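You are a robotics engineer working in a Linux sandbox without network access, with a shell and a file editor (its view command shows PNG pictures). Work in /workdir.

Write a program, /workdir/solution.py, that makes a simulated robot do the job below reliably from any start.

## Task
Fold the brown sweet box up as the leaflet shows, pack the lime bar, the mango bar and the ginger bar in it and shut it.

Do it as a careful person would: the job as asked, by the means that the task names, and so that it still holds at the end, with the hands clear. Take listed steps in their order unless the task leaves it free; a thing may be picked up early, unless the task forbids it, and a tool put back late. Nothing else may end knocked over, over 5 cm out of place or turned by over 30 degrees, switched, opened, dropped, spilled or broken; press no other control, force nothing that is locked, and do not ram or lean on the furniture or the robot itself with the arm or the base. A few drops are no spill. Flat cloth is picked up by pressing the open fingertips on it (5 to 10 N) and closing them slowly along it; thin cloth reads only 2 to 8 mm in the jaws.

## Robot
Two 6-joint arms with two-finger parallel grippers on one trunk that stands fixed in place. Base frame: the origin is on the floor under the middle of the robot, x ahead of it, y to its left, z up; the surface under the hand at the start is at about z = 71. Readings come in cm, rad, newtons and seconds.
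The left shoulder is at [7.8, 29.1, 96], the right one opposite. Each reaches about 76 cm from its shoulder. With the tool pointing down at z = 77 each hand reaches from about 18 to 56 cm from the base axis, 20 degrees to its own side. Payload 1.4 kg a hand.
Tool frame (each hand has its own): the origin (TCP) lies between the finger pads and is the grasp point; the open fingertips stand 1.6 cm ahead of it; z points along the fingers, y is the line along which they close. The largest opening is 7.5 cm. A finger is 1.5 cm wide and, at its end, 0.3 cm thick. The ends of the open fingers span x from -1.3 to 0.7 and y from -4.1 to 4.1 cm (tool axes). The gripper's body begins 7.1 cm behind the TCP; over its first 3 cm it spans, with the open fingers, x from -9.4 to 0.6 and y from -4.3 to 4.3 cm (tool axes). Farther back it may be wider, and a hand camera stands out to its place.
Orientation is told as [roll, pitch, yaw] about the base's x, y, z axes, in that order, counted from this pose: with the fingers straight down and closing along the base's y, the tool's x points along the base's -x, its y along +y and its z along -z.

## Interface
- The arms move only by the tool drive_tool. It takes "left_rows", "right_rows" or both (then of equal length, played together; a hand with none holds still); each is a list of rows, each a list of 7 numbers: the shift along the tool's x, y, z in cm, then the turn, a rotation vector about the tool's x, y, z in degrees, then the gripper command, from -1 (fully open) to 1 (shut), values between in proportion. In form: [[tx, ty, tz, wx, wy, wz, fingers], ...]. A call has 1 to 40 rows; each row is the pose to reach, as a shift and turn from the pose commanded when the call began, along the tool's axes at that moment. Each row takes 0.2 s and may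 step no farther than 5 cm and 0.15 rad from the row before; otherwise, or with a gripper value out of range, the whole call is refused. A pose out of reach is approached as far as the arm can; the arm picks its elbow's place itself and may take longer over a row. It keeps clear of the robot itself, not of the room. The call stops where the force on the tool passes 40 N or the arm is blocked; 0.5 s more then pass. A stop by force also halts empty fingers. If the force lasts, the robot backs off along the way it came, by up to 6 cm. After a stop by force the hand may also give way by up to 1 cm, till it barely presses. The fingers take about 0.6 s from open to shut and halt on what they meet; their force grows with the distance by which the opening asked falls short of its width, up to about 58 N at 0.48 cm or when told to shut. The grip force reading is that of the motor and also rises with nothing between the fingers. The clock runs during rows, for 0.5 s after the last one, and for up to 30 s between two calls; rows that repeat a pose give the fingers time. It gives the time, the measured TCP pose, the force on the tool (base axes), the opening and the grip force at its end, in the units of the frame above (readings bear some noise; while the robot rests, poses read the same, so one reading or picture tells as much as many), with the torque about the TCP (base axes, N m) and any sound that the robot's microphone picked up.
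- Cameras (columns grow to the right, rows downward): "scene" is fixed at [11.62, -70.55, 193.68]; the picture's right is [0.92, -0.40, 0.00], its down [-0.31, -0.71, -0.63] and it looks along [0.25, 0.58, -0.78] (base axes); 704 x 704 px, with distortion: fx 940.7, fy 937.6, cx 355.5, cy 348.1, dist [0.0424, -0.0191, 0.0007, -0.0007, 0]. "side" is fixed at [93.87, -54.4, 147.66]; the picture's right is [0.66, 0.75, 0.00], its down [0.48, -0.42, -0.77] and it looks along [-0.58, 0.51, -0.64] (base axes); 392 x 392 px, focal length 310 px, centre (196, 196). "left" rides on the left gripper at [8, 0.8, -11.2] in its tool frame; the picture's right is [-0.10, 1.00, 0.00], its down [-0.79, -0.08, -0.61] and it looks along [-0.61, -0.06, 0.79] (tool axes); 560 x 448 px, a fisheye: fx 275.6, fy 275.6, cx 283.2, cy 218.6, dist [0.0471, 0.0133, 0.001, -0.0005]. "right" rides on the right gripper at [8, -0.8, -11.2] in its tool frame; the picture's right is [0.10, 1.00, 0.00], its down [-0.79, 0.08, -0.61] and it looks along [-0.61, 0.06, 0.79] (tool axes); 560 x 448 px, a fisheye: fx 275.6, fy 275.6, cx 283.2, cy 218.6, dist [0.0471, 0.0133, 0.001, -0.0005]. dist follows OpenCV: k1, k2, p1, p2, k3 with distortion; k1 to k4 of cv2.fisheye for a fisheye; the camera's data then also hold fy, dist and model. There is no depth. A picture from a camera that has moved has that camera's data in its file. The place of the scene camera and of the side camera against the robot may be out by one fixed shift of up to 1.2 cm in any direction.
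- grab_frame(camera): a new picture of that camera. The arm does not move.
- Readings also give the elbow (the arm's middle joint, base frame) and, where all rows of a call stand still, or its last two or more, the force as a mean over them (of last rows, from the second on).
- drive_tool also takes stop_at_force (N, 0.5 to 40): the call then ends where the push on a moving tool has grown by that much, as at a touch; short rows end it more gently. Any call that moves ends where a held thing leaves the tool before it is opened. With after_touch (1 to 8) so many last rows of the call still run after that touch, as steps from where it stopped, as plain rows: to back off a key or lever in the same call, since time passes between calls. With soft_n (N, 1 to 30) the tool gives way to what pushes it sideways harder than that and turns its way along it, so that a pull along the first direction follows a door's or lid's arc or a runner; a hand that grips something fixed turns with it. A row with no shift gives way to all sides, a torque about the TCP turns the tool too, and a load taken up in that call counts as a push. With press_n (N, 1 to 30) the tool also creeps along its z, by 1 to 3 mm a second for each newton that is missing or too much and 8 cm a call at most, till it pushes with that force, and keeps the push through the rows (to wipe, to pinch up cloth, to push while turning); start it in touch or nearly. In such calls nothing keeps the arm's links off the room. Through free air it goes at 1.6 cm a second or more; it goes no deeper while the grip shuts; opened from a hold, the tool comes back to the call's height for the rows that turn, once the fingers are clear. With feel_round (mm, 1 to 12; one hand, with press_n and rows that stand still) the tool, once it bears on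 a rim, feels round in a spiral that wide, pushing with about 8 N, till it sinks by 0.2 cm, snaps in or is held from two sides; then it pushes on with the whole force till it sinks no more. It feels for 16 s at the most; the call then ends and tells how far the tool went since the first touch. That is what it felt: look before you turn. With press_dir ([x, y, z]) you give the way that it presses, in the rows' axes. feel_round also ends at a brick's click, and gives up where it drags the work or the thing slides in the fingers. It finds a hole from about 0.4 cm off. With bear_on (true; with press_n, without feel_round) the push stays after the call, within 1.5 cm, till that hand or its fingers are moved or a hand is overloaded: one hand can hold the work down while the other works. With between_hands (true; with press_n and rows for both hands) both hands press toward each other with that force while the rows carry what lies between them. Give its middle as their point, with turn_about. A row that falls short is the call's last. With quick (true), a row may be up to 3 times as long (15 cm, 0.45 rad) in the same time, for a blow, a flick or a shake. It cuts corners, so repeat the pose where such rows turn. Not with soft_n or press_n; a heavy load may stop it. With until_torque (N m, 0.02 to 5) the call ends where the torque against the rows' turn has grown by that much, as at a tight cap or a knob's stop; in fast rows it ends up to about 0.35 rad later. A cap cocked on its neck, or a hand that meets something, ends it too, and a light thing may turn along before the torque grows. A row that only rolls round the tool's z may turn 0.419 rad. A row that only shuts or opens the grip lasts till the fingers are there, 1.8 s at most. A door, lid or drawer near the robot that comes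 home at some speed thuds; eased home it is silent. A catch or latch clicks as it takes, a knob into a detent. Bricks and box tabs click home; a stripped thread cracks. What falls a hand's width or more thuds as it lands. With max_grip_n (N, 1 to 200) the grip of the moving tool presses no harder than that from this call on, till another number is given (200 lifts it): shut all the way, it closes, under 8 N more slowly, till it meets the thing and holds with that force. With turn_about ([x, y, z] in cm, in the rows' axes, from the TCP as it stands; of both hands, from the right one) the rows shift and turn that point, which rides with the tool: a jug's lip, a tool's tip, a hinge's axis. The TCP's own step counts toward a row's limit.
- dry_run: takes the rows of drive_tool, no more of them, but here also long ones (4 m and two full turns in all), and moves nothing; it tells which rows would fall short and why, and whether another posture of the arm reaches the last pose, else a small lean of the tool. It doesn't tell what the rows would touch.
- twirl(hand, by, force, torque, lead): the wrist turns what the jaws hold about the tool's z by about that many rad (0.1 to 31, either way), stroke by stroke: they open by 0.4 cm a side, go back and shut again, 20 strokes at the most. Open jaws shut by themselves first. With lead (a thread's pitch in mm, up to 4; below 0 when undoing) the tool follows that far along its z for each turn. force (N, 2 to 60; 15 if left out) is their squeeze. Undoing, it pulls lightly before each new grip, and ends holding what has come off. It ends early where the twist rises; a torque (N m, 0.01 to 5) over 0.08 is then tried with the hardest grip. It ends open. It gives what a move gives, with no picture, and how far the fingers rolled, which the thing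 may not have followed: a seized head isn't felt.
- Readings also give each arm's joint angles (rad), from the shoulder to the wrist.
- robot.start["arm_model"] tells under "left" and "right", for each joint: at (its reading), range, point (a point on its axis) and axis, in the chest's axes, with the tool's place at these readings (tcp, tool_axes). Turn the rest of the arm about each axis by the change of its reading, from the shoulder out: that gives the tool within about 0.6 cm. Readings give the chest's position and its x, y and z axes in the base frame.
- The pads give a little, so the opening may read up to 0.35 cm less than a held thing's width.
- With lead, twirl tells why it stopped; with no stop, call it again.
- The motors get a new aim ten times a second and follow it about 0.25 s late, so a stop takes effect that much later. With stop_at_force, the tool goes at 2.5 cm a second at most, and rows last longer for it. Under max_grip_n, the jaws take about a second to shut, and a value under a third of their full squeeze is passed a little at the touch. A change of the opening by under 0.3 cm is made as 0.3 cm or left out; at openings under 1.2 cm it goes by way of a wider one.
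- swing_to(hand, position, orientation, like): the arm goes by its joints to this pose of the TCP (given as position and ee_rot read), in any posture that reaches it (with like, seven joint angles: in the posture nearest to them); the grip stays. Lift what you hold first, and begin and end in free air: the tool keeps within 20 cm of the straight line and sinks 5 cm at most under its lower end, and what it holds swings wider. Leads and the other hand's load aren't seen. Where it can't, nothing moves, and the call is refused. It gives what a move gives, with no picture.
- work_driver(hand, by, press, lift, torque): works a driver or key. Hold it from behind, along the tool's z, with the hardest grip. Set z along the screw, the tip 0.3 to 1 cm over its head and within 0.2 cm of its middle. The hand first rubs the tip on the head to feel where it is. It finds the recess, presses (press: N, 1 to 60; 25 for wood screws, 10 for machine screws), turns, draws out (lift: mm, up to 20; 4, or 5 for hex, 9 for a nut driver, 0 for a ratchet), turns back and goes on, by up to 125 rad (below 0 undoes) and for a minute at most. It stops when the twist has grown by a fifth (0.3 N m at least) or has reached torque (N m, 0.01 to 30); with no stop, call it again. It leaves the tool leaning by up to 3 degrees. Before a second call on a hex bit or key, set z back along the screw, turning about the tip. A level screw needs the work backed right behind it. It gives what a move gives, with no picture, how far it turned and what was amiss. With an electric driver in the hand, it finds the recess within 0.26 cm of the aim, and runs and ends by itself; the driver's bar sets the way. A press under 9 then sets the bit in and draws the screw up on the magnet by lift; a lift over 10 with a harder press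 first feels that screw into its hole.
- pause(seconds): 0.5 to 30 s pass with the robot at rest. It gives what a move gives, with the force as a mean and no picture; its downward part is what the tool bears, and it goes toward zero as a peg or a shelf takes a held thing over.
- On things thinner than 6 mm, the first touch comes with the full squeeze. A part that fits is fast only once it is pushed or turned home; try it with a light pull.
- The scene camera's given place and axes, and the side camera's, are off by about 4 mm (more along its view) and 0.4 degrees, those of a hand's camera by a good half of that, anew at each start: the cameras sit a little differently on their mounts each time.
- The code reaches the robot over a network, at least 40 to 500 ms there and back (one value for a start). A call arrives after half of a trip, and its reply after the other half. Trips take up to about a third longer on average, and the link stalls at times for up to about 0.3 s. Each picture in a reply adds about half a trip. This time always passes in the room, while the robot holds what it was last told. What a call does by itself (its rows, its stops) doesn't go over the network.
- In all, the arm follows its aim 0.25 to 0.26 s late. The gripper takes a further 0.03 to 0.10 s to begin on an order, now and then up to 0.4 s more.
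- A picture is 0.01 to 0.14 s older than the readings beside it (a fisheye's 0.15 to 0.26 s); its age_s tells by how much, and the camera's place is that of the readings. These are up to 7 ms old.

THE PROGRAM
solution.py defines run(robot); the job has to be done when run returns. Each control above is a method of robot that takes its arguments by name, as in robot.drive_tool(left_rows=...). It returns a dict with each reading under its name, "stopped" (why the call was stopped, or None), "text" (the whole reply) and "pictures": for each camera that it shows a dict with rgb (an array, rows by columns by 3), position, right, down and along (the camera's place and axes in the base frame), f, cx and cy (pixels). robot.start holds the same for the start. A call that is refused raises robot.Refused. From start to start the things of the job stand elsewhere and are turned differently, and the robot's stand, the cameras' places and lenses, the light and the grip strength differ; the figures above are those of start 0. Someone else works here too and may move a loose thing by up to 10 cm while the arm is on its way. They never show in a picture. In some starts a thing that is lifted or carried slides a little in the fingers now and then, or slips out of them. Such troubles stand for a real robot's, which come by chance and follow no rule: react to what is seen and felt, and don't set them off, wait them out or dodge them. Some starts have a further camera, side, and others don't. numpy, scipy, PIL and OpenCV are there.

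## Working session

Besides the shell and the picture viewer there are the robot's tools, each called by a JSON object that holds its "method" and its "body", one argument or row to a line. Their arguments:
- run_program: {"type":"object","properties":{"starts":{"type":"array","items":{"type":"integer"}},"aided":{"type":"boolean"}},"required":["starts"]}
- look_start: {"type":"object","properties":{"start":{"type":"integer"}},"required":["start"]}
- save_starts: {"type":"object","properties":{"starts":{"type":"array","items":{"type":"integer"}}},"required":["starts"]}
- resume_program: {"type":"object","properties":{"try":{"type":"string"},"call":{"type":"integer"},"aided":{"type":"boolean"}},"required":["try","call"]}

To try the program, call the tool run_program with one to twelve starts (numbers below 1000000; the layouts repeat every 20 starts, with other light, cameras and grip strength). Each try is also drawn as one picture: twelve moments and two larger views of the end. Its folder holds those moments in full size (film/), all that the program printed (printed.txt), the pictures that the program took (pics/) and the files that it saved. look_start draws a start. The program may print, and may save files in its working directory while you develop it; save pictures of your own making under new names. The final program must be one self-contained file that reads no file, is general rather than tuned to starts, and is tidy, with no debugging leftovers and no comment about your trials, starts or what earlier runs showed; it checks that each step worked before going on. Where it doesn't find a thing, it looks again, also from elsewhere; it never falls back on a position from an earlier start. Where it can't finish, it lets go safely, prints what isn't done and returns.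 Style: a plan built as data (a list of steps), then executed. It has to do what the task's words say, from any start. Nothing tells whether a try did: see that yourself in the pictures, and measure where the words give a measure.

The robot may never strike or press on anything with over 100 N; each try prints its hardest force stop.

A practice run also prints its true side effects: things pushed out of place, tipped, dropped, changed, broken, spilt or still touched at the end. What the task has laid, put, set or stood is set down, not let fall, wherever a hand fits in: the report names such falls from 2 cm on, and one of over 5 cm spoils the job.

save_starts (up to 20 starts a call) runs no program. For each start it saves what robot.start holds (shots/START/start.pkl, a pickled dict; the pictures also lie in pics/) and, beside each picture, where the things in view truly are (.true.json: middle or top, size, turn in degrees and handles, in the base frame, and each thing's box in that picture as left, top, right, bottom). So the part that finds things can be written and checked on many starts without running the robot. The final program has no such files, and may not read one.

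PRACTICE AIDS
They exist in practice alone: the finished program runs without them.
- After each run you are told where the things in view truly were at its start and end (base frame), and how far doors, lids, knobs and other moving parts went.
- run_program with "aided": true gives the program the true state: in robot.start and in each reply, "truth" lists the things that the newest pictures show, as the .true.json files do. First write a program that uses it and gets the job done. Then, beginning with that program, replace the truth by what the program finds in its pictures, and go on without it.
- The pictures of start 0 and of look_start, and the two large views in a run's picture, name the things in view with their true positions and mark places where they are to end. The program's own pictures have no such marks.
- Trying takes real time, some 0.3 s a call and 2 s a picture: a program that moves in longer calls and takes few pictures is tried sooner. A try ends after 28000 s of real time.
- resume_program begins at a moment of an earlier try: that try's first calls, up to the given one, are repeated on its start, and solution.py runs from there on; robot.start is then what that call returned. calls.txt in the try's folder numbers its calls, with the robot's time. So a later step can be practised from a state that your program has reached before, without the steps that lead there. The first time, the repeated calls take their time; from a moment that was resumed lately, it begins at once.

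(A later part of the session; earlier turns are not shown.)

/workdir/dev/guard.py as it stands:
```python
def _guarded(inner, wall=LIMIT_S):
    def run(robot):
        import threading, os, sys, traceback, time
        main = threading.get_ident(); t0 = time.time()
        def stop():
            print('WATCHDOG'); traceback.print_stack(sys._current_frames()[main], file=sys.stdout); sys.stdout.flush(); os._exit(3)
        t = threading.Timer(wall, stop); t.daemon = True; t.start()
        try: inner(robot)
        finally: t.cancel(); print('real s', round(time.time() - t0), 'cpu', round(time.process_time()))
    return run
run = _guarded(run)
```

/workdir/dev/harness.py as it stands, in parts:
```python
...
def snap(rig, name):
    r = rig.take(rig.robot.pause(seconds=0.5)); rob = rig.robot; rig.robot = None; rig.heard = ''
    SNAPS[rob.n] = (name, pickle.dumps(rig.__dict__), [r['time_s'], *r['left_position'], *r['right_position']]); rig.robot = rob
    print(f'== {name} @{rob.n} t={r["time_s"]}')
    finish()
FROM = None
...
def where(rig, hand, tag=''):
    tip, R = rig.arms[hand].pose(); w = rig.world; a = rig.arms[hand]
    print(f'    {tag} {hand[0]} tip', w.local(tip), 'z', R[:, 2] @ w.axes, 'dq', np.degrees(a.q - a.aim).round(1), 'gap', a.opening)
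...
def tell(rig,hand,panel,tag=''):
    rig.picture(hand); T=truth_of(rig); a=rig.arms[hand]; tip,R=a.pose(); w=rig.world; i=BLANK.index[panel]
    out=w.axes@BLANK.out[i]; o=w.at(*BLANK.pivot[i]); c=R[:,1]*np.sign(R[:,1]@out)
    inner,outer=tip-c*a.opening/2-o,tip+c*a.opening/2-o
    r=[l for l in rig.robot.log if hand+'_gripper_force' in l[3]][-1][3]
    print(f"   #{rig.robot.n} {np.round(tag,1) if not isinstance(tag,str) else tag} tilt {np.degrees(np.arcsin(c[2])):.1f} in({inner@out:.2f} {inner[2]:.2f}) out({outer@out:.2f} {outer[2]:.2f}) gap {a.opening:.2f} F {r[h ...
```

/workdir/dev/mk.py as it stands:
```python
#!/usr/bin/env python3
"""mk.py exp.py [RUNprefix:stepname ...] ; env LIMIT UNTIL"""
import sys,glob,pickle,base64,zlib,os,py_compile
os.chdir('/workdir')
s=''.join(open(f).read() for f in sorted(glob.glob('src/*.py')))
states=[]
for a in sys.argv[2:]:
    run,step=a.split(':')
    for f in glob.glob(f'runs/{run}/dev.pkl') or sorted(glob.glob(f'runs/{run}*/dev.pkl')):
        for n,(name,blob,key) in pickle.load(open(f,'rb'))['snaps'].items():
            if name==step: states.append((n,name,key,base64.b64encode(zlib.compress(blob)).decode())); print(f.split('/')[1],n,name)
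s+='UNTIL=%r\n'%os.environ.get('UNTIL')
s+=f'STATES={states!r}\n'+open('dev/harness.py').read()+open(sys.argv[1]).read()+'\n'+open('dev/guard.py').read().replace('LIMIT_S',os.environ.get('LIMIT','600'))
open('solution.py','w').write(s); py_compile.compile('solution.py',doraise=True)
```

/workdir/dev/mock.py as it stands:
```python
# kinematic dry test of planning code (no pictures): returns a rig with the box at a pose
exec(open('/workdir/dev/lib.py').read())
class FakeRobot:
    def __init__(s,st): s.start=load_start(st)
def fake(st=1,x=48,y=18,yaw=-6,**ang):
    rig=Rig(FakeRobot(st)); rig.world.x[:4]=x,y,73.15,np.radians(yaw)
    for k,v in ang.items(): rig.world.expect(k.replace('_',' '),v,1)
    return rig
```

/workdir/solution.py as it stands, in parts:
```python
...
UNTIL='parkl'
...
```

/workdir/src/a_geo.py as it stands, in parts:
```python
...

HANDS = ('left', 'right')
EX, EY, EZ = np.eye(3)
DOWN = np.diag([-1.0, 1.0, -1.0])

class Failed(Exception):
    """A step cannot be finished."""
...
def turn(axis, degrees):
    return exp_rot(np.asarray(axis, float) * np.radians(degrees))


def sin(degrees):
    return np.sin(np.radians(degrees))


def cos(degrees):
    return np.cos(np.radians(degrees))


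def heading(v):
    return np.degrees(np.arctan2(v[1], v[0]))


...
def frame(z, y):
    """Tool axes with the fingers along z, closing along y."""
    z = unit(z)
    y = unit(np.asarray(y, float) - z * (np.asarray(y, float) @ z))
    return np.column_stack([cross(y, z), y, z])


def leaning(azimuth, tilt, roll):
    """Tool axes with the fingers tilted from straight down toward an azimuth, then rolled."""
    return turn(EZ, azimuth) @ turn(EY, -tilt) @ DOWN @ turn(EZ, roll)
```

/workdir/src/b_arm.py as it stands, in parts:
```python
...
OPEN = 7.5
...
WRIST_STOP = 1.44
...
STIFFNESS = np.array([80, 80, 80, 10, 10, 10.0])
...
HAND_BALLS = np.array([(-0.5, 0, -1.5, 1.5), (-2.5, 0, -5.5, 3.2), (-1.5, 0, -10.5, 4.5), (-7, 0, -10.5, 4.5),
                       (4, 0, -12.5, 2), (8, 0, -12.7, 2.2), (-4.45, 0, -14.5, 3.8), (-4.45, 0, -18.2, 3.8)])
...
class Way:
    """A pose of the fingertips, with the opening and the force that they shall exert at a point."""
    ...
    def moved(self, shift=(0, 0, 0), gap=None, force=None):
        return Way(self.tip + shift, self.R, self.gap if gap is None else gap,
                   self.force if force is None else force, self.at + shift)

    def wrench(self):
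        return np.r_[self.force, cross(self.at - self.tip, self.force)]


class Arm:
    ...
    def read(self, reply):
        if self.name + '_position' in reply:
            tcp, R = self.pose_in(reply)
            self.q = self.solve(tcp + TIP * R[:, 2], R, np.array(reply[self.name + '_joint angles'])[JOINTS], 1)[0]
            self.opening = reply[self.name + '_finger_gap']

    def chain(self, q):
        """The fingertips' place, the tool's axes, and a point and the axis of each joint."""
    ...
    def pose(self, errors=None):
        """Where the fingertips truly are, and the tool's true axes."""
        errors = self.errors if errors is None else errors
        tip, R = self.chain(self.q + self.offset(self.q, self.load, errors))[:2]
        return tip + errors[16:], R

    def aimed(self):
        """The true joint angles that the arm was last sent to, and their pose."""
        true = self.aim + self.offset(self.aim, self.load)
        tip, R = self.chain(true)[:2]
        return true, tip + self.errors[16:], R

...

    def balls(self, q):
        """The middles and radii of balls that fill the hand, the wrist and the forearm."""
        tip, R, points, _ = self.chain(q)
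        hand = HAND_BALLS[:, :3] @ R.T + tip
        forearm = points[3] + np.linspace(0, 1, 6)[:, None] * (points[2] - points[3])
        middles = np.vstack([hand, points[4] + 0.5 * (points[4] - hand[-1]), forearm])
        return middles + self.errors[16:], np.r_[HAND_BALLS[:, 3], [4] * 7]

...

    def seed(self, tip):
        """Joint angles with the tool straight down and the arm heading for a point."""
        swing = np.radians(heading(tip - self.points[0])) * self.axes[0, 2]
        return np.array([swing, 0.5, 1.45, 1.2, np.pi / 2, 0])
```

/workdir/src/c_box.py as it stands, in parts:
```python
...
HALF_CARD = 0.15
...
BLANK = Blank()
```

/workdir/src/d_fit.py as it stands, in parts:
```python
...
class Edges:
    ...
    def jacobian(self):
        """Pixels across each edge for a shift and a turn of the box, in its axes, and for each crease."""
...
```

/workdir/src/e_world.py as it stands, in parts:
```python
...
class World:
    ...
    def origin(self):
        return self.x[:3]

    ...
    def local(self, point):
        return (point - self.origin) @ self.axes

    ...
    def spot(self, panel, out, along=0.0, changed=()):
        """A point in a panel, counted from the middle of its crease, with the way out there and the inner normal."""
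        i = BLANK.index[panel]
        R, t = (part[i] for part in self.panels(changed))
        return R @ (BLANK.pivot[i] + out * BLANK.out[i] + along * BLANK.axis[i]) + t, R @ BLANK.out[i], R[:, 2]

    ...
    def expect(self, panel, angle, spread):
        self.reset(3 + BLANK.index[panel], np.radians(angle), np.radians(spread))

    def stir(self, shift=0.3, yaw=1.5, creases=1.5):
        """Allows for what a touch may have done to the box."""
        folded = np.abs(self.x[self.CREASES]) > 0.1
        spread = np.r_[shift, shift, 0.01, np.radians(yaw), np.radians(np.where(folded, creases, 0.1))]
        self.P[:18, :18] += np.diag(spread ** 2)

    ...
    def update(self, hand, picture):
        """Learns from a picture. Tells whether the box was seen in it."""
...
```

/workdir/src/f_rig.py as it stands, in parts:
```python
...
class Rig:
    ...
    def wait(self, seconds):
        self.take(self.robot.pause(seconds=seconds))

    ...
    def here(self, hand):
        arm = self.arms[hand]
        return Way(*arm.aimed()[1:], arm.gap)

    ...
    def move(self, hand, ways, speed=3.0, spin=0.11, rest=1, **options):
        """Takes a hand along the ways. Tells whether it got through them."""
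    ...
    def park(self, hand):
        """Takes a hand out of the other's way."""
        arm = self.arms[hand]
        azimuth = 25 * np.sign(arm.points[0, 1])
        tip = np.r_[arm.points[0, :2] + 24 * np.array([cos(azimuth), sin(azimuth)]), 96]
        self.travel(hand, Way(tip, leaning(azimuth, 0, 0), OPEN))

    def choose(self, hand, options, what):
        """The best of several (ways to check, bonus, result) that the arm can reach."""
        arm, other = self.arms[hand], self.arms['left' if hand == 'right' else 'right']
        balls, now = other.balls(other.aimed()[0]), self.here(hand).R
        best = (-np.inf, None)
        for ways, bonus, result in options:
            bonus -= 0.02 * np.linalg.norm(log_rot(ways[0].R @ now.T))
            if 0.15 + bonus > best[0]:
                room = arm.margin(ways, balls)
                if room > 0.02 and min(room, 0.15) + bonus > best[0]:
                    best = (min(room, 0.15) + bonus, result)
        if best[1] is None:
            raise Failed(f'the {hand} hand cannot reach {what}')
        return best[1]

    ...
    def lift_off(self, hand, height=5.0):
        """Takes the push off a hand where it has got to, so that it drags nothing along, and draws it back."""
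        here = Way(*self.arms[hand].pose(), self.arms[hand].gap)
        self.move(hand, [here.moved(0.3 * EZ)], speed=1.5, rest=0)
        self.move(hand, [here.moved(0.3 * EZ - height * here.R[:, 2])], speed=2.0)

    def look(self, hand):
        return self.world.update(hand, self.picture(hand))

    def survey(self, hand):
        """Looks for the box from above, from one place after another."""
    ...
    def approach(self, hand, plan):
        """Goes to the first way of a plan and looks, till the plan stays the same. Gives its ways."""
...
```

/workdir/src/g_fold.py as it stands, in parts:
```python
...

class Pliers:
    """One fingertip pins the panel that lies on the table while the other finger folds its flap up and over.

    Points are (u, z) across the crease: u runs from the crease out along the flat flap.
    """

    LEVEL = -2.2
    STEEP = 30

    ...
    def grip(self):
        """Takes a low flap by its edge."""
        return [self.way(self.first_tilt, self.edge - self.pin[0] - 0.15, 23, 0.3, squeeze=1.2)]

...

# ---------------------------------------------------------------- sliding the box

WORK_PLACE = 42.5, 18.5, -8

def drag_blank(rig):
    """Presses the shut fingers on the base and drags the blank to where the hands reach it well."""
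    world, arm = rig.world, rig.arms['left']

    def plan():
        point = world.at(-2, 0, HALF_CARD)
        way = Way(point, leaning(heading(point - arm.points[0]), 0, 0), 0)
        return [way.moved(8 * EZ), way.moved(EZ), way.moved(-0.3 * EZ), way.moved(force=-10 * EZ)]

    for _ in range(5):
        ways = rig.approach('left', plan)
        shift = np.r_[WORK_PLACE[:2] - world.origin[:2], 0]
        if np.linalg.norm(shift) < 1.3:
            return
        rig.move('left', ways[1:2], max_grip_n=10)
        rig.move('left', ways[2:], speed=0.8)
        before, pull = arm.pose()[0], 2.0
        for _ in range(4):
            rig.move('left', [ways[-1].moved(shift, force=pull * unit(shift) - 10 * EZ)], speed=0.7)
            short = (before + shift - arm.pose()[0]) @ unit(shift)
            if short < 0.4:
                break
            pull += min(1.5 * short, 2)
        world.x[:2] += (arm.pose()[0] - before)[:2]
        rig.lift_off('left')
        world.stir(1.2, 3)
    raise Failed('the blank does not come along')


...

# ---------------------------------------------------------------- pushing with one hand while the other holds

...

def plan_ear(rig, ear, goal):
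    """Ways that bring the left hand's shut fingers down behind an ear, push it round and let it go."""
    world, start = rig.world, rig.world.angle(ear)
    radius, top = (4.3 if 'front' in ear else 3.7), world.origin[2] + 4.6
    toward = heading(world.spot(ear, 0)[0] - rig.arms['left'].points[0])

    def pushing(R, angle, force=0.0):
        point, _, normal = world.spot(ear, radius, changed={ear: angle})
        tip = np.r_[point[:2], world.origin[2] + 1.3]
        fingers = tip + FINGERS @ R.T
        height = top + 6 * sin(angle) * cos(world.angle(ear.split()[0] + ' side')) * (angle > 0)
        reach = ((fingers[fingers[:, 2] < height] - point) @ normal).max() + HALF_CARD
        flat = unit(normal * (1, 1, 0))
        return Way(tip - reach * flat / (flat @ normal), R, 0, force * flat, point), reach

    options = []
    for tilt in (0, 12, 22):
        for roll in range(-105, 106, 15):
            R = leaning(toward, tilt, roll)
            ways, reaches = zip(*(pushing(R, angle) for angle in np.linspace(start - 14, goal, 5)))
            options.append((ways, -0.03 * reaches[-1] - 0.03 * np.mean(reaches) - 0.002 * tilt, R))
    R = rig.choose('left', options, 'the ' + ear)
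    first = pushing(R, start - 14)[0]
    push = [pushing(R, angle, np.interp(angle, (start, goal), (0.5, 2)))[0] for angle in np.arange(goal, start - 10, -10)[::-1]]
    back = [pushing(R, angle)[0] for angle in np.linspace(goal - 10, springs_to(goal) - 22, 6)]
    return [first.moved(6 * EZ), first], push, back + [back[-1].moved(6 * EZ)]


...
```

View /workdir/v/a.png

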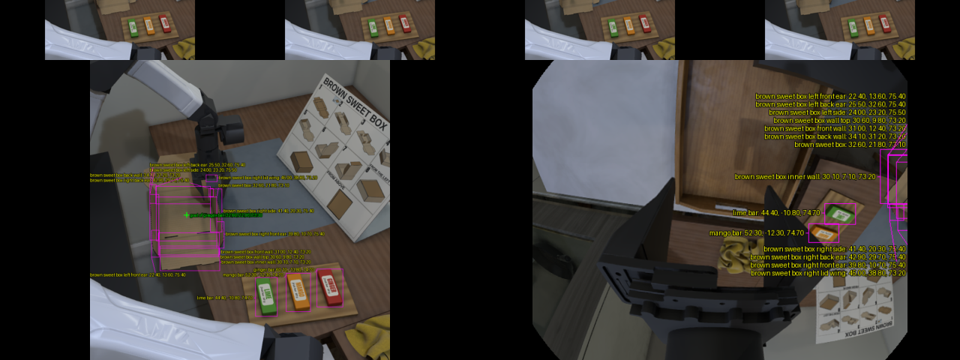

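```bash
cd /workdir && cp -r src src_ctx5 && python3 - <<'E'
import re
s=open('src/b_arm.py').read()
a=s.index('    def balls(self, q):'); b=s.index('    def seed(self, tip):')
s=s[:a]+'''    def balls(self, *postures):
        """The middles and radii of balls that fill the hand, the wrist and the forearm."""
        rows = []
        for q in postures:
            tip, R, points, _ = self.chain(q)
            hand = HAND_BALLS[:, :3] @ R.T + tip
            forearm = points[3] + np.linspace(0, 1, 6)[:, None] * (points[2] - points[3])
            middles = np.vstack([hand, points[4] + 0.5 * (points[4] - hand[-1]), forearm])
            rows.append(np.column_stack([middles + self.errors[16:], np.r_[HAND_BALLS[:, 3], [4] * 7]]))
        return np.vstack(rows)

    def room(self, ways=None):
        """The balls that the arm and its command take up, now or along some ways."""
        if ways is None:
            return self.balls(self.aimed()[0], self.command)
        plans = [self.plan(way, self.seed(way.tip)) for way in ways]
        return self.balls(*(q for true, aim, load, _ in plans for q in (true, aim + load / STIFFNESS)))

    def margin(self, ways, other):
        """How far the joints stay from their stops, and the arm from the other's balls; below 0 where they do not."""
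        least = np.inf
        q = self.seed(ways[0].tip)
        for way in ways:
            q, aim, load, miss = self.plan(way, q)
            command = aim + load / STIFFNESS
            room = np.minimum(np.minimum(aim, command) - self.range[:, 0], self.range[:, 1] - np.maximum(aim, command))
            balls = self.balls(q, command)
            apart = np.linalg.norm(balls[:, None, :3] - other[:, :3], axis=2) - balls[:, None, 3] - other[:, 3]
            least = min(least, room.min() - miss, WRIST_STOP - q[3], (min(aim[2], command[2]) - 0.35) / 2,
                        (balls[:10, 0] - balls[:10, 3]).min() / 40 - 0.35, (apart.min() - 1.0) / 25)
            if least < -0.1:
                break
        return least

'''+s[b:]
open('src/b_arm.py','w').write(s)

s=open('src/f_rig.py').read()
s=s.replace('''    def choose(self, hand, options, what):
        """The best of several (ways to check, bonus, result) that the arm can reach."""
        arm, other = self.arms[hand], self.arms['left' if hand == 'right' else 'right']
        balls, now = other.balls(other.aimed()[0]), self.here(hand).R
''','''    def choose(self, hand, options, what, coming=None):
        """The best of several (ways to check, bonus, result) that the arm can reach, clear of the other's ways."""
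        arm, now, balls = self.arms[hand], self.here(hand).R, self.arms[OTHER[hand]].room(coming)
''')
s=s.replace("for ways, bonus, result in options:","for ways, bonus, result in sorted(options, key=lambda option: -option[1]):")
open('src/f_rig.py','w').write(s)
s=open('src/a_geo.py').read()
s=s.replace("HANDS = ('left', 'right')\n","HANDS = ('left', 'right')\nOTHER = {'left': 'right', 'right': 'left'}\n")
open('src/a_geo.py','w').write(s)

s=open('src/g_fold.py').read()
pl=s[s.index('class Pliers:'):s.index('# ---------------------------------------------------------------- sliding the box')]
sl=s[s.index('# ---------------------------------------------------------------- sliding the box'):s.index('# ---------------------------------------------------------------- pushing with one')]
ear=s[s.index('def plan_ear'):]
open('src/j_slide.py','w').write('\n\n'+sl.rstrip()+'\n')
open('src/k_ears.py','w').write('''

# ---------------------------------------------------------------- the ears

FINGERS = np.array([(x, y, -h) for h in np.arange(0, 8.1, 0.5) for x in (0.6, -0.8 - h) for y in (-0.3 - 0.23 * h, 0.3 + 0.23 * h)])


'''+ear)
E
rm src/g_fold.py
cat > src/g_lift.py <<'E'


# ---------------------------------------------------------------- raising a flap with two hands

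CREASE_STIFFNESS = 0.066


def springs_to(fold):
    """The angle at which a crease comes to rest after it was held at this one."""
    return max(0.0, 0.63 * fold - 7)


def fold_for(rest):
    return (rest + 7) / 0.63


class Flap:
    """A flap of a panel that lies on the table, cut across its crease. Points are (u, z), u running out from it."""

    def __init__(self, world, panel, along=0.0):
        i, self.parts = BLANK.index[panel], FLAPS[panel][0]
        self.panel, self.length, self.width = panel, *FLAPS[panel][1:3]
        self.out = world.axes @ BLANK.out[i]
        self.origin = world.at(*(BLANK.pivot[i] + (FLAPS[panel][3] * along + FLAPS[panel][4]) * BLANK.axis[i]))
        edge = world.spot(self.parts[-1], self.length - abs((BLANK.pivot[BLANK.index[self.parts[-1]]] - BLANK.pivot[i]) @ BLANK.out[i]))[0]
        self.start = max(0.0, heading(np.array([self.out, EZ]) @ (edge - world.spot(panel, 0)[0])))

    def vector(self, u, z):
        return u * self.out + z * EZ

    def face(self, angle, side):
        """Points on the flap's outer (1) or inner (-1) face."""
        radius = np.linspace(0, self.length, 60)[:, None]
        return radius * (cos(angle), sin(angle)) + side * HALF_CARD * np.array([sin(angle), -cos(angle)])

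    def resists(self, angle):
        """The force with which the edge springs back."""
        return CREASE_STIFFNESS * self.width * np.clip(angle - self.start, 0, 0.37 * angle + 7) / self.length


class Lever(Flap):
    """A finger pad presses on a flap's edge and carries it up: by friction while it lies flat, later as a ramp."""

    TILT, GAP = -6, 5.5

    def __init__(self, world, panel, along, flip, lean):
        super().__init__(world, panel, along)
        self.closing = self.vector(cos(self.TILT), sin(self.TILT))
        self.R = frame(turn(self.closing, lean) @ self.vector(sin(self.TILT), -cos(self.TILT)), flip * self.closing)
        self.flat = self.start < 5
        self.goal = 28 if self.flat else 72
        self.edge = self.face(self.start, 1)[-1]
        self.low = max(self.edge[1] - 1.0, 0.7 * abs(sin(lean)) - HALF_CARD)
        self.under = np.array([0.0, self.low - self.edge[1]])

    def way(self, pad, force=(0, 0)):
        pad = self.origin + self.vector(*pad)
        return Way(pad - self.GAP / 2 * self.closing, self.R, self.GAP, self.vector(*force), pad)

    def at(self, angle, down=0.0):
        along, across = np.array([cos(angle), sin(angle)]), np.array([-sin(angle), cos(angle)])
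        thrust = 9 * min(1, self.length / 9) ** 0 if self.flat else np.interp(angle, (20, 60), (6, 2))
        return self.way(self.face(angle, 1)[-1] + self.under, self.resists(angle) * across - thrust * along - (0, down))

    def down(self):
        u = self.edge[0] + 0.5
        return [self.way((u, self.edge[1] + 2.2)), self.way((u, self.low + 0.6)), self.way((u, self.low), (0, -5))]

    def follow(self, arm):
        """Takes the pad to be at the edge, wherever it has got to."""
        self.origin = self.origin + arm.pose()[0] - self.at(self.start).tip

    def arc(self):
        return [self.at(angle) for angle in np.linspace(self.start, self.goal, 9)]

    def away(self):
        height = self.face(self.goal, 1)[-1, 1] + self.under[1]
        return [self.way((self.length + 0.8, height)), self.way((self.length + 0.8, height + 2.5))]


def hold_down(rig, hand, x, y, coming, force=22, aside=(0, 0, 0)):
    """Presses the shut fingers on a place of the card that lies on the table, clear of the other hand's ways."""
    world = rig.world

    def plan():
        point = world.at(x, y, HALF_CARD + 0.15)
        toward = heading(point - rig.arms[hand].points[0])
        options = []
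        for azimuth in (0, -20, 20):
            for tilt in (12, 20, 28, 36, 44, 52):
                for roll in (90, -90):
                    way = Way(point, leaning(toward + azimuth, tilt, roll), 0)
                    ways = [way.moved(7 * EZ), way.moved(EZ), way.moved(-0.3 * EZ), way.moved(force=-10 * EZ),
                            way.moved(force=aside - force * EZ)]
                    options.append((ways[::4], -0.0005 * abs(azimuth) - 0.002 * tilt, ways))
        return rig.choose(hand, options, 'the box', coming)

    ways = rig.approach(hand, plan)
    rig.move(hand, ways[:2], max_grip_n=10)
    if not rig.move(hand, ways[2:], speed=0.8):
        raise Failed(f'the {hand} hand cannot hold the box down')
    where(rig, hand, 'hold')  # DEV


def raise_flap(rig, hand, panel, hold, enough=30):
    """Raises a flap till it stays up a little way, while the other hand holds the box down."""
    world, arm = rig.world, rig.arms[hand]

    def plan():
        options = []
        for along in (0, -0.5, 0.5, -1, 1):
            for flip in (1, -1):
                for lean in (0, -12, 12, -24, 24):
                    lever = Lever(world, panel, along, flip, lean)
                    checks = [lever.down()[0], lever.at(lever.start, 4), lever.at(lever.goal)]
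                    options.append((checks, -0.03 * abs(along) - 0.002 * abs(lean), lever))
        return rig.choose(hand, options, 'the ' + panel)

    held = False
    for _ in range(6):
        rig.approach(hand, lambda: plan().down())
        lever = plan()
        if lever.start >= enough:
            break
        if not held:
            hold_down(rig, OTHER[hand], *hold, [lever.down()[0], lever.at(0), lever.at(72)], aside=3 * lever.out)
            held = True
            continue
        rig.move(hand, lever.down()[:2], speed=1.5)
        going = rig.move(hand, lever.down()[2:] + [lever.at(lever.start, 4)], speed=0.8, rest=2)
        tell(rig, hand, panel)  # DEV
        lever.follow(arm)
        if going and rig.move(hand, lever.arc(), speed=0.6):
            tell(rig, hand, panel, lever.goal)  # DEV
            rig.wait(4)
        rig.move(hand, lever.away(), speed=1.2)
        world.stir()
        world.expect(panel, springs_to(lever.goal), 15)
    else:
        raise Failed(f'the {panel} does not come up')
    if held:
        rig.lift_off(OTHER[hand], 9)
        rig.park(OTHER[hand])
E
cat > src/h_pliers.py <<'E'


# ---------------------------------------------------------------- folding a raised flap over with one hand

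class Pliers(Flap):
    """One fingertip pins the panel that lies on the table while the other finger folds its flap over."""

    LEVEL = -2.2

    def __init__(self, world, panel, along, flip, wide):
        super().__init__(world, panel, along)
        self.flip, self.wide = flip, wide
        self.edge = self.face(self.start, 1)[-1, 0]
        back = self.length + 0.5 if wide else np.interp(self.start, (35, 55), (1.8, 0.8))
        self.pin = np.array([-min(OPEN - 0.6 - self.edge, back), HALF_CARD])

    def way(self, tilt, gap, press=0.0, inward=0.0, lift=0.0, slide=0.0, squeeze=0.0):
        closing = self.vector(cos(tilt), sin(tilt))
        pin = self.origin + self.vector(*(self.pin + (slide, lift + 0.15 * abs(sin(tilt)))))
        R = frame(self.vector(sin(tilt), -cos(tilt)), self.flip * closing)
        return Way(pin + (0.15 + gap / 2) * closing, R, max(0.0, gap - squeeze), -press * self.vector(inward, 1), pin)

    def follow(self, arm):
        """Takes the pin to be where it has got to. Gives the tool's tilt."""
        tip, R = arm.pose()
        closing = self.flip * R[:, 1]
        shift = tip - (0.15 + arm.opening / 2) * closing - self.origin
        self.pin[0] = shift @ self.out
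        self.origin = self.origin + (shift - self.pin[0] * self.out) * (1, 1, 0)
        return np.degrees(np.arcsin(closing[2]))

    def down(self):
        gap = min(self.edge - self.pin[0] + 0.9, OPEN)
        over = self.length * sin(min(self.start + 10, 90)) + 1.5
        ways = [self.way(self.LEVEL, gap, lift=lift) for lift in (over, 0.8, -0.3)]
        return ways + [self.way(self.LEVEL, gap, 12), self.way(self.LEVEL, gap, 23 if self.start < 40 else 17, 0.1)]

    def pinch(self):
        """The closing pad drives the flap upright; then the pin slides up to it."""
        ways = [self.way(self.LEVEL, gap, 20, 0.3, squeeze=0.6) for gap in np.linspace(self.edge, 0.8, 8) - self.pin[0]]
        return ways + [self.way(self.LEVEL, 0.3, 7, slide=-0.35 - self.pin[0], squeeze=1)]

    def twist(self, most_tilt):
        return [self.way(tilt, 0.3, 8, squeeze=1) for tilt in np.linspace(0, most_tilt, 12)]

    def overfold(self, start, goal, most_tilt):
        """Presses an upright flap down toward the pin."""
        ways = []
        for angle in np.linspace(start, goal, int(abs(goal - start) / 3) + 2):
            outer, inner = self.face(angle, 1) - self.pin, self.face(angle, -1) - self.pin
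            tilt = max(self.LEVEL, min(1.2 * (angle - max(self.start, 60)), heading(outer[34]), most_tilt))
            closing, up = (cos(tilt), sin(tilt)), (-sin(tilt), cos(tilt))
            if ways and (inner @ closing).min() < 0.25:
                break
            gap = (outer[outer @ up > -0.1] @ closing).max(initial=0) - 0.15
            ways.append(self.way(tilt, gap, np.interp(angle, (70, 110), (17, 21)), 0.25))
        return ways

    def release(self, arm):
        tilt = self.follow(arm)
        if self.wide:
            return [self.way(tilt, arm.opening + 0.6, 18), self.way(tilt / 2, OPEN, 14), self.way(0, OPEN, 10)]
        return [self.way(tilt, min(self.length + 1.6, OPEN), 10)]


def plan_pliers(rig, panel, goal):
    """The pliers for the most effective stroke that the left arm can reach, and their greatest tilt."""
    def best(tilts, wide):
        options = []
        for tilt in tilts:
            for along in (0, -1, 1):
                for flip in (1, -1):
                    pliers = Pliers(rig.world, panel, along, flip, wide)
                    checks = [pliers.way(-2, 7, 23), pliers.way(tilt, 3, 16)]
                    options.append((checks, 0.012 * tilt - 0.025 * abs(along), (pliers, tilt)))
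        return rig.choose('left', options, 'the ' + panel)

    pliers, tilt = best((62, 56, 51, 46, 41, 37, 33, 29, 25, 20), False)
    return best((31, 27, 24, 20), True) if pliers.start > 50 and (tilt < 45 or goal > 148) and 86 + tilt < goal - 3 else (pliers, tilt)


def stroke(rig, pliers, goal, most_tilt):
    """Folds a flap as far toward the goal as one stroke can, holds it and lets it go. Gives about how far that was."""
    arm, down = rig.arms['left'], pliers.down()
    rig.move('left', down[:2], max_grip_n=35)
    going, reached = rig.move('left', down[2:], speed=0.8), pliers.start
    if going and pliers.wide:
        going, reached = rig.move('left', pliers.overfold(pliers.start, goal - 12, most_tilt), spin=0.055), goal
        for angle in (goal - 5, goal):
            tell(rig, 'left', pliers.panel)  # DEV
            pliers.follow(arm)
            going = going and rig.move('left', pliers.overfold(angle, angle, most_tilt)[:1], spin=0.055, rest=3)
    elif going:
        going = rig.move('left', pliers.pinch(), speed=1.0, rest=4)
        tell(rig, 'left', pliers.panel)  # DEV
        pliers.follow(arm)
        reached = np.clip(goal, 86, 86 + most_tilt)
        going = going and rig.move('left', pliers.twist(reached - 86), spin=0.07)
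    if going:
        tell(rig, 'left', pliers.panel, reached)  # DEV
        rig.wait(4)
    rig.move('left', pliers.release(arm) if going else [rig.here('left').moved(gap=OPEN)], speed=1.5)
    rig.lift_off('left', pliers.length + 1.5)
    return reached


def fold_flap(rig, panel, rest, most):
    """Folds a raised flap, stroke by stroke and by `most` at the most, till it stays at the angle `rest`."""
    world, goal, more, reached = rig.world, min(fold_for(rest + 2), most), 0, 0
    for _ in range(6):
        rig.approach('left', lambda: plan_pliers(rig, panel, goal + more)[0].down())
        if world.angle(panel) >= rest - 2:
            return
        if reached >= goal - 1:
            more += np.clip(goal - fold_for(world.angle(panel)), 0, 8)
        pliers, most_tilt = plan_pliers(rig, panel, goal + more)
        reached = stroke(rig, pliers, goal + more, most_tilt)
        world.stir()
        world.expect(panel, springs_to(reached), 20)
    raise Failed(f'the {panel} does not stay folded')
E
python3 - <<'E'
s=open('/workdir/src/c_box.py').read()
s+='''
# What is raised from the table: its panels, its length, its crease's, and the half span and middle of the edge's grip.
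FLAPS = {
    'left side': (['left side'], 4.73, 13.7, 2.5, 0),
    'right side': (['right side'], 4.73, 13.7, 2.5, 0),
    'front wall': (['front wall', 'wall top', 'inner wall'], 10.05, 16.3, 1.2, 0),
    'left lid wing': (['left lid wing'], 3.95, 12, 1.6, 0.8),
    'right lid wing': (['right lid wing'], 3.95, 12, 1.6, -0.8),
    'lid flap': (['lid flap'], 3.93, 14.4, 2.5, 0),
    'back wall': (['back wall', 'lid'], 18.0, 16.3, 2.5, 0),
}
'''
open('/workdir/src/c_box.py','w').write(s)
exec(open('/workdir/dev/mock.py').read())
for n in FLAPS: i=BLANK.index[n]; print(n,BLANK.pivot[i],BLANK.axis[i])
E
```

```text
left side [-8.15  0.    0.  ] [ 0.  1. -0.]
right side [8.15 0.   0.  ] [ 0. -1.  0.]
front wall [ 0.   -7.15  0.  ] [-1.  0.  0.]
left lid wing [-7.7  18.55  0.  ] [ 0.  1. -0.]
right lid wing [ 7.7  18.55  0.  ] [ 0. -1.  0.]
lid flap [ 0.   25.17  0.  ] [1. 0. 0.]
back wall [0.   7.15 0.  ] [1. 0. 0.]
```

```bash
cd /workdir && python3 - <<'E'
s=open('src/g_lift.py').read()
s=s.replace("""        thrust = 9 * min(1, self.length / 9) ** 0 if self.flat else np.interp(angle, (20, 60), (6, 2))
""","""        thrust = min(3.1 * self.width / self.length, 10) * (1 if self.flat else np.interp(angle, (20, 60), (0.65, 0.2)))
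""")
a=s.index("        i, self.parts = BLANK"); b=s.index("    def vector(self")
s=s[:a]+'''        parts, self.length, self.width, span, middle = FLAPS[panel]
        i, last = BLANK.index[panel], BLANK.index[parts[-1]]
        self.panel, self.out = panel, world.axes @ BLANK.out[i]
        self.origin = world.at(*(BLANK.pivot[i] + (middle + along * span) * BLANK.axis[i]))
        edge = world.spot(parts[-1], self.length - np.linalg.norm(BLANK.pivot[last] - BLANK.pivot[i]))[0]
        self.start = max(0.0, heading(np.array([self.out, EZ]) @ (edge - world.spot(panel, 0)[0])))

'''+s[b:]
open('src/g_lift.py','w').write(s)
E
cat > dev/t5.py <<'E'
exec(open('/workdir/dev/mock.py').read())
def where(*a): pass
def trial(hand,panel,hold,x,y,yaw,**ang):
    rig=fake(1,x,y,yaw,**ang); w=rig.world
    for h in HANDS:
        arm=rig.arms[h]; az=25*np.sign(arm.points[0,1]); tip=np.r_[arm.points[0,:2]+24*np.array([cos(az),sin(az)]),96]
        arm.q=arm.aim=arm.command=arm.plan(Way(tip,leaning(az,0,0),7),arm.seed(tip))[1]
    res=[]
    class Stop(Exception): pass
    def approach(h,plan):
        ways=plan(); arm=rig.arms[h]
        way=ways[-1] if h!=hand else ways[0]
        true,aim,load,_=arm.plan(way,arm.seed(way.tip)); arm.q=arm.aim=aim; arm.load=load; arm.command=aim+load/STIFFNESS
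        J=arm.jacobian(true); full=0.01*J.T@way.wrench()
        z=way.R[:,2]
        res.append(f"{h[0]} at {w.local(way.tip).round(1)} tilt {np.degrees(np.arccos(-z[2])):.0f} az {heading(z):.0f} q6 {np.degrees(true[5]):.0f} cap {np.linalg.norm(load)/(np.linalg.norm(full)+1e-9):.2f}")
        if len(res)==3: raise Stop
        return ways
    rig.approach=approach; rig.move=lambda *a,**k:True
    try: raise_flap(rig,hand,panel,hold)
    except Stop: pass
    except Failed as e: res.append(str(e))
    print(panel,x,y,yaw,*res,sep=' | ')
if __name__=='__main__':
    for yaw in (-31,-8,12,31): trial('left','left side',(3,-1.5),42.5,18.5,yaw)
    for x in (42.5,41,39.5): trial('left','right side',(-3,-1.5),x,18.5,-8)
    for x in (42.5,40): trial('right','front wall',(0,2),x,18.5,-8)
    for y in (8,): 
        trial('left','left lid wing',(2,16.5),42.5,y,-8);trial('left','right lid wing',(-2,16.5),42.5,y,-8);trial('left','lid flap',(0,17),42.5,y,-8)
E
time python3 dev/t5.py
```

```text
left side | 42.5 | 18.5 | -31 | l at [-10.6   0.    2.3] tilt 6 az -31 q6 62 cap 0.00 | r at [ 3.  -1.5  0.3] tilt 52 az 70 q6 70 cap 0.44 | l at [-10.6   0.    2.3] tilt 6 az -31 q6 62 cap 0.00
left side | 42.5 | 18.5 | -8 | l at [-10.6   0.    2.3] tilt 6 az -8 q6 94 cap 0.00 | the right hand cannot reach the box
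left side | 42.5 | 18.5 | 12 | l at [-10.6   0.    2.3] tilt 6 az 12 q6 -42 cap 0.00 | the right hand cannot reach the box
left side | 42.5 | 18.5 | 31 | l at [-10.6  -0.    2.3] tilt 6 az 31 q6 -21 cap 0.00 | the right hand cannot reach the box
right side | 42.5 | 18.5 | -8 | l at [10.6 -0.   2.3] tilt 13 az -124 q6 88 cap 0.00 | r at [-3.  -1.5  0.3] tilt 44 az 35 q6 105 cap 0.42 | l at [10.6 -0.   2.3] tilt 6 az 172 q6 92 cap 0.00
right side | 41 | 18.5 | -8 | l at [10.6 -0.   2.3] tilt 6 az 172 q6 92 cap 0.00 | r at [-3.  -1.5  0.3] tilt 52 az 36 q6 103 cap 0.40 | l at [10.6  1.2  2.3] tilt 6 az 172 q6 91 cap 0.00
right side | 39.5 | 18.5 | -8 | l at [10.6 -0.   2.3] tilt 6 az 172 q6 93 cap 0.00 | r at [-3.  -1.5  0.3] tilt 28 az 37 q6 -65 cap 0.61 | l at [10.6  2.5  2.3] tilt 6 az 172 q6 90 cap 0.00
front wall | 42.5 | 18.5 | -8 | r at [ -0.  -15.    2.3] tilt 6 az 82 q6 47 cap 0.00 | l at [-0.   2.   0.3] tilt 44 az -34 q6 61 cap 0.73 | r at [ -0.  -15.    2.3] tilt 6 az 82 q6 47 cap 0.00
front wall | 40 | 18.5 | -8 | r at [ -0.  -15.    2.3] tilt 6 az 82 q6 49 cap 0.00 | l at [-0.   2.   0.3] tilt 44 az -35 q6 60 cap 0.76 | r at [ -0.  -15.    2.3] tilt 6 az 82 q6 49 cap 0.00
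left lid wing | 42.5 | 8 | -8 | l at [-9.4 19.3  2.3] tilt 6 az -8 q6 76 cap 0.00 | the right hand cannot reach the box
right lid wing | 42.5 | 8 | -8 | l at [ 9.4 19.3  2.3] tilt 13 az 108 q6 86 cap 0.00 | the right hand cannot reach the box
lid flap | 42.5 | 8 | -8 | l at [-0.  26.9  2.3] tilt 6 az -98 q6 -16 cap 0.00 | the right hand cannot reach the box
real	0m6.758s
user	0m6.833s
sys	0m0.096s
```

```bash
cd /workdir
python3 - <<'E'
s=open('/workdir/src/h_pliers.py').read()
s=s.replace("""    LEVEL = -2.2
""","""    LEVEL = -2.2
    STEEP = 30
""")
s=s.replace("""        back = self.length + 0.5 if wide else np.interp(self.start, (35, 55), (1.8, 0.8))
        self.pin = np.array([-min(OPEN - 0.6 - self.edge, back), HALF_CARD])
""","""        self.low = self.start < self.STEEP
        back = self.length + 0.5 if wide else 3.2 if self.low else np.interp(self.start, (35, 55), (1.8, 0.8))
        self.pin = np.array([-min(OPEN - 0.3 - self.edge, back), HALF_CARD])
        self.first_tilt = self.LEVEL - 0.8 * (self.start < 8)
""")
s=s.replace("""        gap = min(self.edge - self.pin[0] + 0.9, OPEN)
""","""        gap = min(self.edge - self.pin[0] + (0.25 if self.low else 0.9), OPEN)
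""")
s=s.replace("""        return ways + [self.way(self.LEVEL, gap, 12), self.way(self.LEVEL, gap, 23 if self.start < 40 else 17, 0.1)]
""","""        return ways + [self.way(self.LEVEL, gap, 12), self.way(self.first_tilt, gap, 25 if self.start < 40 else 17, 0.1)]

    def roll(self, gap, most_tilt):
        \"\"\"The flap's edge sticks to the pad and rises as the tool rolls; the jaws close all the while, for the most grip.\"\"\"
        above = heading(self.face(self.start, 1)[-1] - self.pin) - self.LEVEL
        room = -0.35 - self.pin[0]
        steps = int(room / 0.15) + 1
        tilts = np.r_[[self.first_tilt] * 3, np.linspace(self.first_tilt, most_tilt, int(most_tilt / 2.2) + 2)[1:]]
        ways = []
        for k, tilt in enumerate(tilts):
            slide = room * np.clip((k - 1) / min(steps, len(tilts) - 2), 0, 1)
            back, slope = -self.pin[0] - slide, max(tilt, self.LEVEL) + above
            angle = slope + np.degrees(np.arcsin(back / self.length * sin(slope)))
            edge = self.face(angle, 1)[-1] + (back, -HALF_CARD)
            width = edge @ (cos(slope - above), sin(slope - above)) - 0.15
            ways.append(self.way(tilt, width, np.interp(tilt, (12, 30), (25, 20)), 0.2, slide=slide, squeeze=0.25))
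        return angle, ways
""")
s=s.replace("""    pliers, tilt = best((62,""","""    if Flap(rig.world, panel).start < Pliers.STEEP:
        return best((40, 33, 29, 25, 20), False)
    pliers, tilt = best((62,""")
s=s.replace("""    elif going:
        going = rig.move('left', pliers.pinch()""","""    elif going and pliers.low:
        tell(rig, 'left', pliers.panel)  # DEV
        tilt = pliers.follow(arm)
        if pliers.start < 8 and tilt > pliers.LEVEL + 0.2:
            pliers.first_tilt -= tilt - pliers.LEVEL + 0.3
        reached, ways = pliers.roll(arm.opening, most_tilt)
        going = rig.move('left', ways, spin=0.1)
    elif going:
        going = rig.move('left', pliers.pinch()""")
open('/workdir/src/h_pliers.py','w').write(s)
s=open('/workdir/src/j_slide.py').read()
s=s.replace("def drag_blank(rig):","def drag_blank(rig, place=WORK_PLACE):").replace("shift = np.r_[WORK_PLACE[:2] - world.origin[:2], 0]","shift = np.r_[place[:2] - world.origin[:2], 0]")
open('/workdir/src/j_slide.py','w').write(s)
E
cat > dev/x6.py <<'E'
def find(rig):
    rig.world.update('left',rig.robot.start['pictures']['left']); rig.survey('left')
def lifts(rig,panel,n=3):
    for _ in range(n):
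        rig.approach('left', lambda: plan_pliers(rig, panel, 140)[0].down())
        p,t=plan_pliers(rig,panel,140)
        if not p.low: return
        r=stroke(rig,p,140,t); rig.world.stir(); rig.world.expect(panel,springs_to(r),20)
    rig.look('left')
STEPS=[('find',find),('drag',drag_blank,(39,18.5)),('far',lifts,'right side'),('fw',lifts,'right lid wing'),('tuck',lifts,'lid flap')]
def main(rig):
    names=[s[0] for s in STEPS]
    for name,f,*a in STEPS[names.index(FROM) if FROM else 0:]:
        snap(rig,name)
        if name==UNTIL: return
        try: f(rig,*a)
        except Failed as e: print('FAILED',e)
    snap(rig,'end')
E
python3 - <<'E'
exec(open('/workdir/dev/mock.py').read())
r=fake(1,39,18.5,-6)
for n in ('right side','right lid wing','lid flap'):
    p,t=plan_pliers(r,n,140); a,w=p.roll(7.4,t); arm=r.arms['left']
    caps=[]
    for way in (w[0],w[-1]):
        true,aim,load,_=arm.plan(way,arm.seed(way.tip)); caps.append(np.linalg.norm(load)/np.linalg.norm(0.01*arm.jacobian(true).T@way.wrench()))
    print(n,t,p.pin,a,p.down()[0].gap,np.array([x.gap for x in w]),np.round(caps,2))
E
LIMIT=700 dev/mk.py dev/x6.py
```

```text
right side 40 [-2.47  0.15] 42.529709785932674 7.45 [6.8  6.8  6.66 6.52 6.37 6.22 6.07 5.92 5.76 5.6  5.45 5.29 5.14 4.99 4.85 4.71 4.57 4.56 4.54 4.53 4.52 4.5 ] [0.96 0.5 ]
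right lid wing 40 [-3.2   0.15] 43.04869283461209 7.4 [6.74 6.74 6.6  6.46 6.32 6.17 6.01 5.85 5.68 5.52 5.35 5.19 5.02 4.86 4.7  4.55 4.4  4.25 4.11 3.98 3.85 3.72] [1.  0.6]
lid flap 40 [-3.2   0.15] 43.05806394028006 7.380000000000001 [6.72 6.72 6.58 6.44 6.3  6.15 5.99 5.83 5.66 5.5  5.33 5.17 5.   4.84 4.68 4.53 4.38 4.23 4.09 3.96 3.83 3.7 ] [1. 1.]
```

```bash
cd /workdir && sed -i 's/return best((40, 33, 29, 25, 20), False)/return best((33, 29, 25, 20), False)/' src/h_pliers.py && LIMIT=700 dev/mk.py dev/x6.py
```

```text
(no output)
```

{"method": "run_program", "body": {
  "starts": [1,16],
  "aided": true
}}

```text
start 1: the program ran to its end; ended at 237 s after 128 calls; force stops 0; side effects: none; picture: runs/037_start1/film.png
truly, at the start (base frame, cm): brown sweet box middle [48.5, 18.4, 73.1], turned -6.0 degrees; lime bar middle [40.9, -11.4, 74.7], turned -91.0 degrees; brown sweet box inside top [48.5, 18.5, 73.3], turned -6.0 degrees; mango bar middle [48.9, -11.4, 74.7], turned -91.0 degrees; ginger bar middle [56.9, -11.5, 74.7], turned -91.0 degrees; brown sweet box left side middle [38.0, 19.6, 73.1], turned to -0.0 degrees (shut 90.0, open 0.0); brown sweet box left front ear middle [36.9, 9.9, 73.1], turned to -0.0 degrees (shut 90.0, open 0.0); brown sweet box left back ear middle [39.1, 29.0, 73.1], turned to 0.0 degrees (shut 90.0, open 0.0); sweets board middle [48.9, -11.4, 73.4], turned -91.0 degrees; brown sweet box front wall middle [47.4, 8.9, 73.1], turned to -0.0 degrees (shut 90.0, open 0.0); brown sweet box wall top middle [47.1, 6.2, 73.1], turned to -0.0 degrees (shut 90.0, open 0.0); brown sweet box back wall middle [49.5, 27.8, 73.1], turned to -0.0 degrees (shut 90.0, open 0.0); brown sweet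 box inner wall middle [46.8, 3.6, 73.1], turned to 0.0 degrees (shut 90.0, open 0.0); brown sweet box left lid wing middle [41.2, 38.2, 73.1], turned to 0.0 degrees (shut 90.0, open 0.0); brown sweet box right side middle [58.9, 17.2, 73.1], turned to -0.0 degrees (shut 90.0, open 0.0); brown sweet box lid middle [50.6, 36.8, 73.1], turned to 0.0 degrees (shut 90.0, open 0.0)
truly, at the end (base frame, cm): brown sweet box middle [38.4, 16.2, 73.2], turned -11.0 degrees; lime bar middle [40.9, -11.4, 74.7], turned -91.0 degrees; brown sweet box inside top [38.5, 16.3, 73.3], turned -11.0 degrees; mango bar middle [48.9, -11.4, 74.7], turned -91.0 degrees; ginger bar middle [56.9, -11.5, 74.7], turned -91.0 degrees; brown sweet box lid flap middle [43.5, 42.6, 74.0], turned to 26.4 degrees (shut 90.0, open 0.0); brown sweet box lid middle [41.9, 34.4, 73.1], turned to 0.0 degrees (shut 90.0, open 0.0); brown sweet box left lid wing middle [32.6, 36.4, 73.2], turned to 0.1 degrees (shut 90.0, open 0.0); brown sweet box right lid wing middle [51.3, 32.9, 73.2], turned to 0.1 degrees (shut 90.0, open 0.0); brown sweet box back wall middle [40.2, 25.5, 73.2], turned to 0.0 degrees (shut 90.0, open 0.0); brown sweet box left back ear middle [29.9, 27.4, 73.2], turned to 0.1 degrees (shut 90.0, open 0.0); brown sweet box right back ear middle [50.5, 23.5, 73.2], turned to 0.0 degrees (shut 90.0, open 0.0); sweets board middle [48.9, -11.4, 73.4], turned -91.0 degrees; brown sweet box inner wall middle [35.6, 1.6, 73.2], turned to 0.0 degrees (shut 90.0, open 0.0); brown sweet box left side middle [28.1, 18.1, 73.2], turned to 0.0 degrees (shut 90.0, open 0.0); brown sweet box right side middle [48.8, 14.2, 73.2], turned to 0.0 degrees (shut 90.0, open 0.0)
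truly, parts that move: brown sweet box left side turns from 90 (shut) to 0 (open) degrees: -0 at the start, -0 to 0.1 on the way, 0 at the end; brown sweet box left front ear turns from 90 (shut) to 0 (open) degrees: -0 at the start, -0 to -0 on the way, 0 at the end; brown sweet box left back ear turns from 90 (shut) to 0 (open) degrees: 0 at the start, 0 to 0.1 on the way, 0.1 at the end; brown sweet box front wall turns from 90 (shut) to 0 (open) degrees: -0 at the start, -0 to 0.1 on the way, 0 at the end; brown sweet box wall top turns from 90 (shut) to 0 (open) degrees: -0 at the start, -0 to -0 on the way, 0 at the end; brown sweet box back wall turns from 90 (shut) to 0 (open) degrees: -0 at the start, -0 to -0 on the way, 0 at the end; brown sweet box inner wall turns from 90 (shut) to 0 (open) degrees: 0 at the start, 0 to 0 on the way, 0 at the end; brown sweet box left lid wing turns from 90 (shut) to 0 (open) degrees: 0 at the start, 0 to 0.1 on the way, 0.1 at the end
real s 302 cpu 7

start 16: the program ran to its end; ended at 209 s after 117 calls; force stops 0; side effects: sweets on the floor; picture: runs/037_start16/film.png
truly, at the start (base frame, cm): brown sweet box middle [46.3, 16.4, 73.1], turned 31.0 degrees; lime bar middle [45.4, -12.5, 74.7], turned -88.0 degrees; brown sweet box inside top [46.2, 16.6, 73.3], turned 31.0 degrees; mango bar middle [53.4, -12.3, 74.7], turned -88.0 degrees; ginger bar middle [61.4, -12.0, 74.7], turned -88.0 degrees; brown sweet box left back ear middle [32.4, 19.2, 73.1], turned to 0.0 degrees (shut 90.0, open 0.0); brown sweet box left side middle [37.2, 11.1, 73.1], turned to 0.0 degrees (shut 90.0, open 0.0); brown sweet box back wall middle [41.4, 24.6, 73.1], turned to -0.0 degrees (shut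 90.0, open 0.0); brown sweet box left lid wing middle [28.6, 27.8, 73.1], turned to 0.0 degrees (shut 90.0, open 0.0); wooden tray middle [28.0, -41.5, 74.1], turned 0.0 degrees; brown sweet box left front ear middle [42.2, 2.7, 73.1], turned to -0.0 degrees (shut 90.0, open 0.0); brown sweet box lid middle [36.9, 32.4, 73.1], turned to -0.0 degrees (shut 90.0, open 0.0); brown sweet box front wall middle [51.1, 8.2, 73.1], turned to -0.0 degrees (shut 90.0, open 0.0); brown sweet box wall top middle [52.5, 5.9, 73.1], turned to -0.0 degrees (shut 90.0, open 0.0); brown sweet box right back ear middle [50.5, 29.9, 73.1], turned to 0.0 degrees (shut 90.0, open 0.0); brown sweet box right side middle [55.3, 21.8, 73.1], turned to -0.0 degrees (shut 90.0, open 0.0)
truly, at the end (base frame, cm): brown sweet box middle [16.5, 27.5, 3.3], turned -154.0 degrees; lime bar middle [45.4, -12.5, 74.7], turned -88.0 degrees; brown sweet box inside top [16.4, 27.6, 3.2], turned -154.0 degrees; mango bar middle [53.4, -12.3, 74.7], turned -88.0 degrees; ginger bar middle [61.4, -12.0, 74.7], turned -88.0 degrees; wooden tray middle [28.0, -41.5, 74.1], turned 0.0 degrees
truly, parts that move: brown sweet box left back ear turns from 90 (shut) to 0 (open) degrees: 0 at the start, 0 to 0 on the way, -0 at the end; brown sweet box left side turns from 90 (shut) to 0 (open) degrees: 0 at the start, 0 to 0 on the way, 0 at the end; brown sweet box back wall turns from 90 (shut) to 0 (open) degrees: -0 at the start, -0 to 0.1 on the way, -0 at the end; brown sweet box left lid wing turns from 90 (shut) to 0 (open) degrees: 0 at the start, 0 to 0 on the way, -0 at the end; brown sweet box left front ear turns from 90 (shut) to 0 (open) degrees: -0 at the start, -0 to 0.1 on the way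, 0.1 at the end; brown sweet box lid turns from 90 (shut) to 0 (open) degrees: -0 at the start, -0.1 to -0 on the way, 0 at the end; brown sweet box front wall turns from 90 (shut) to 0 (open) degrees: -0 at the start, -0 to 0.2 on the way, 0.1 at the end; brown sweet box wall top turns from 90 (shut) to 0 (open) degrees: -0 at the start, -0 to -0 on the way, -0 at the end
real s 273 cpu 12
```

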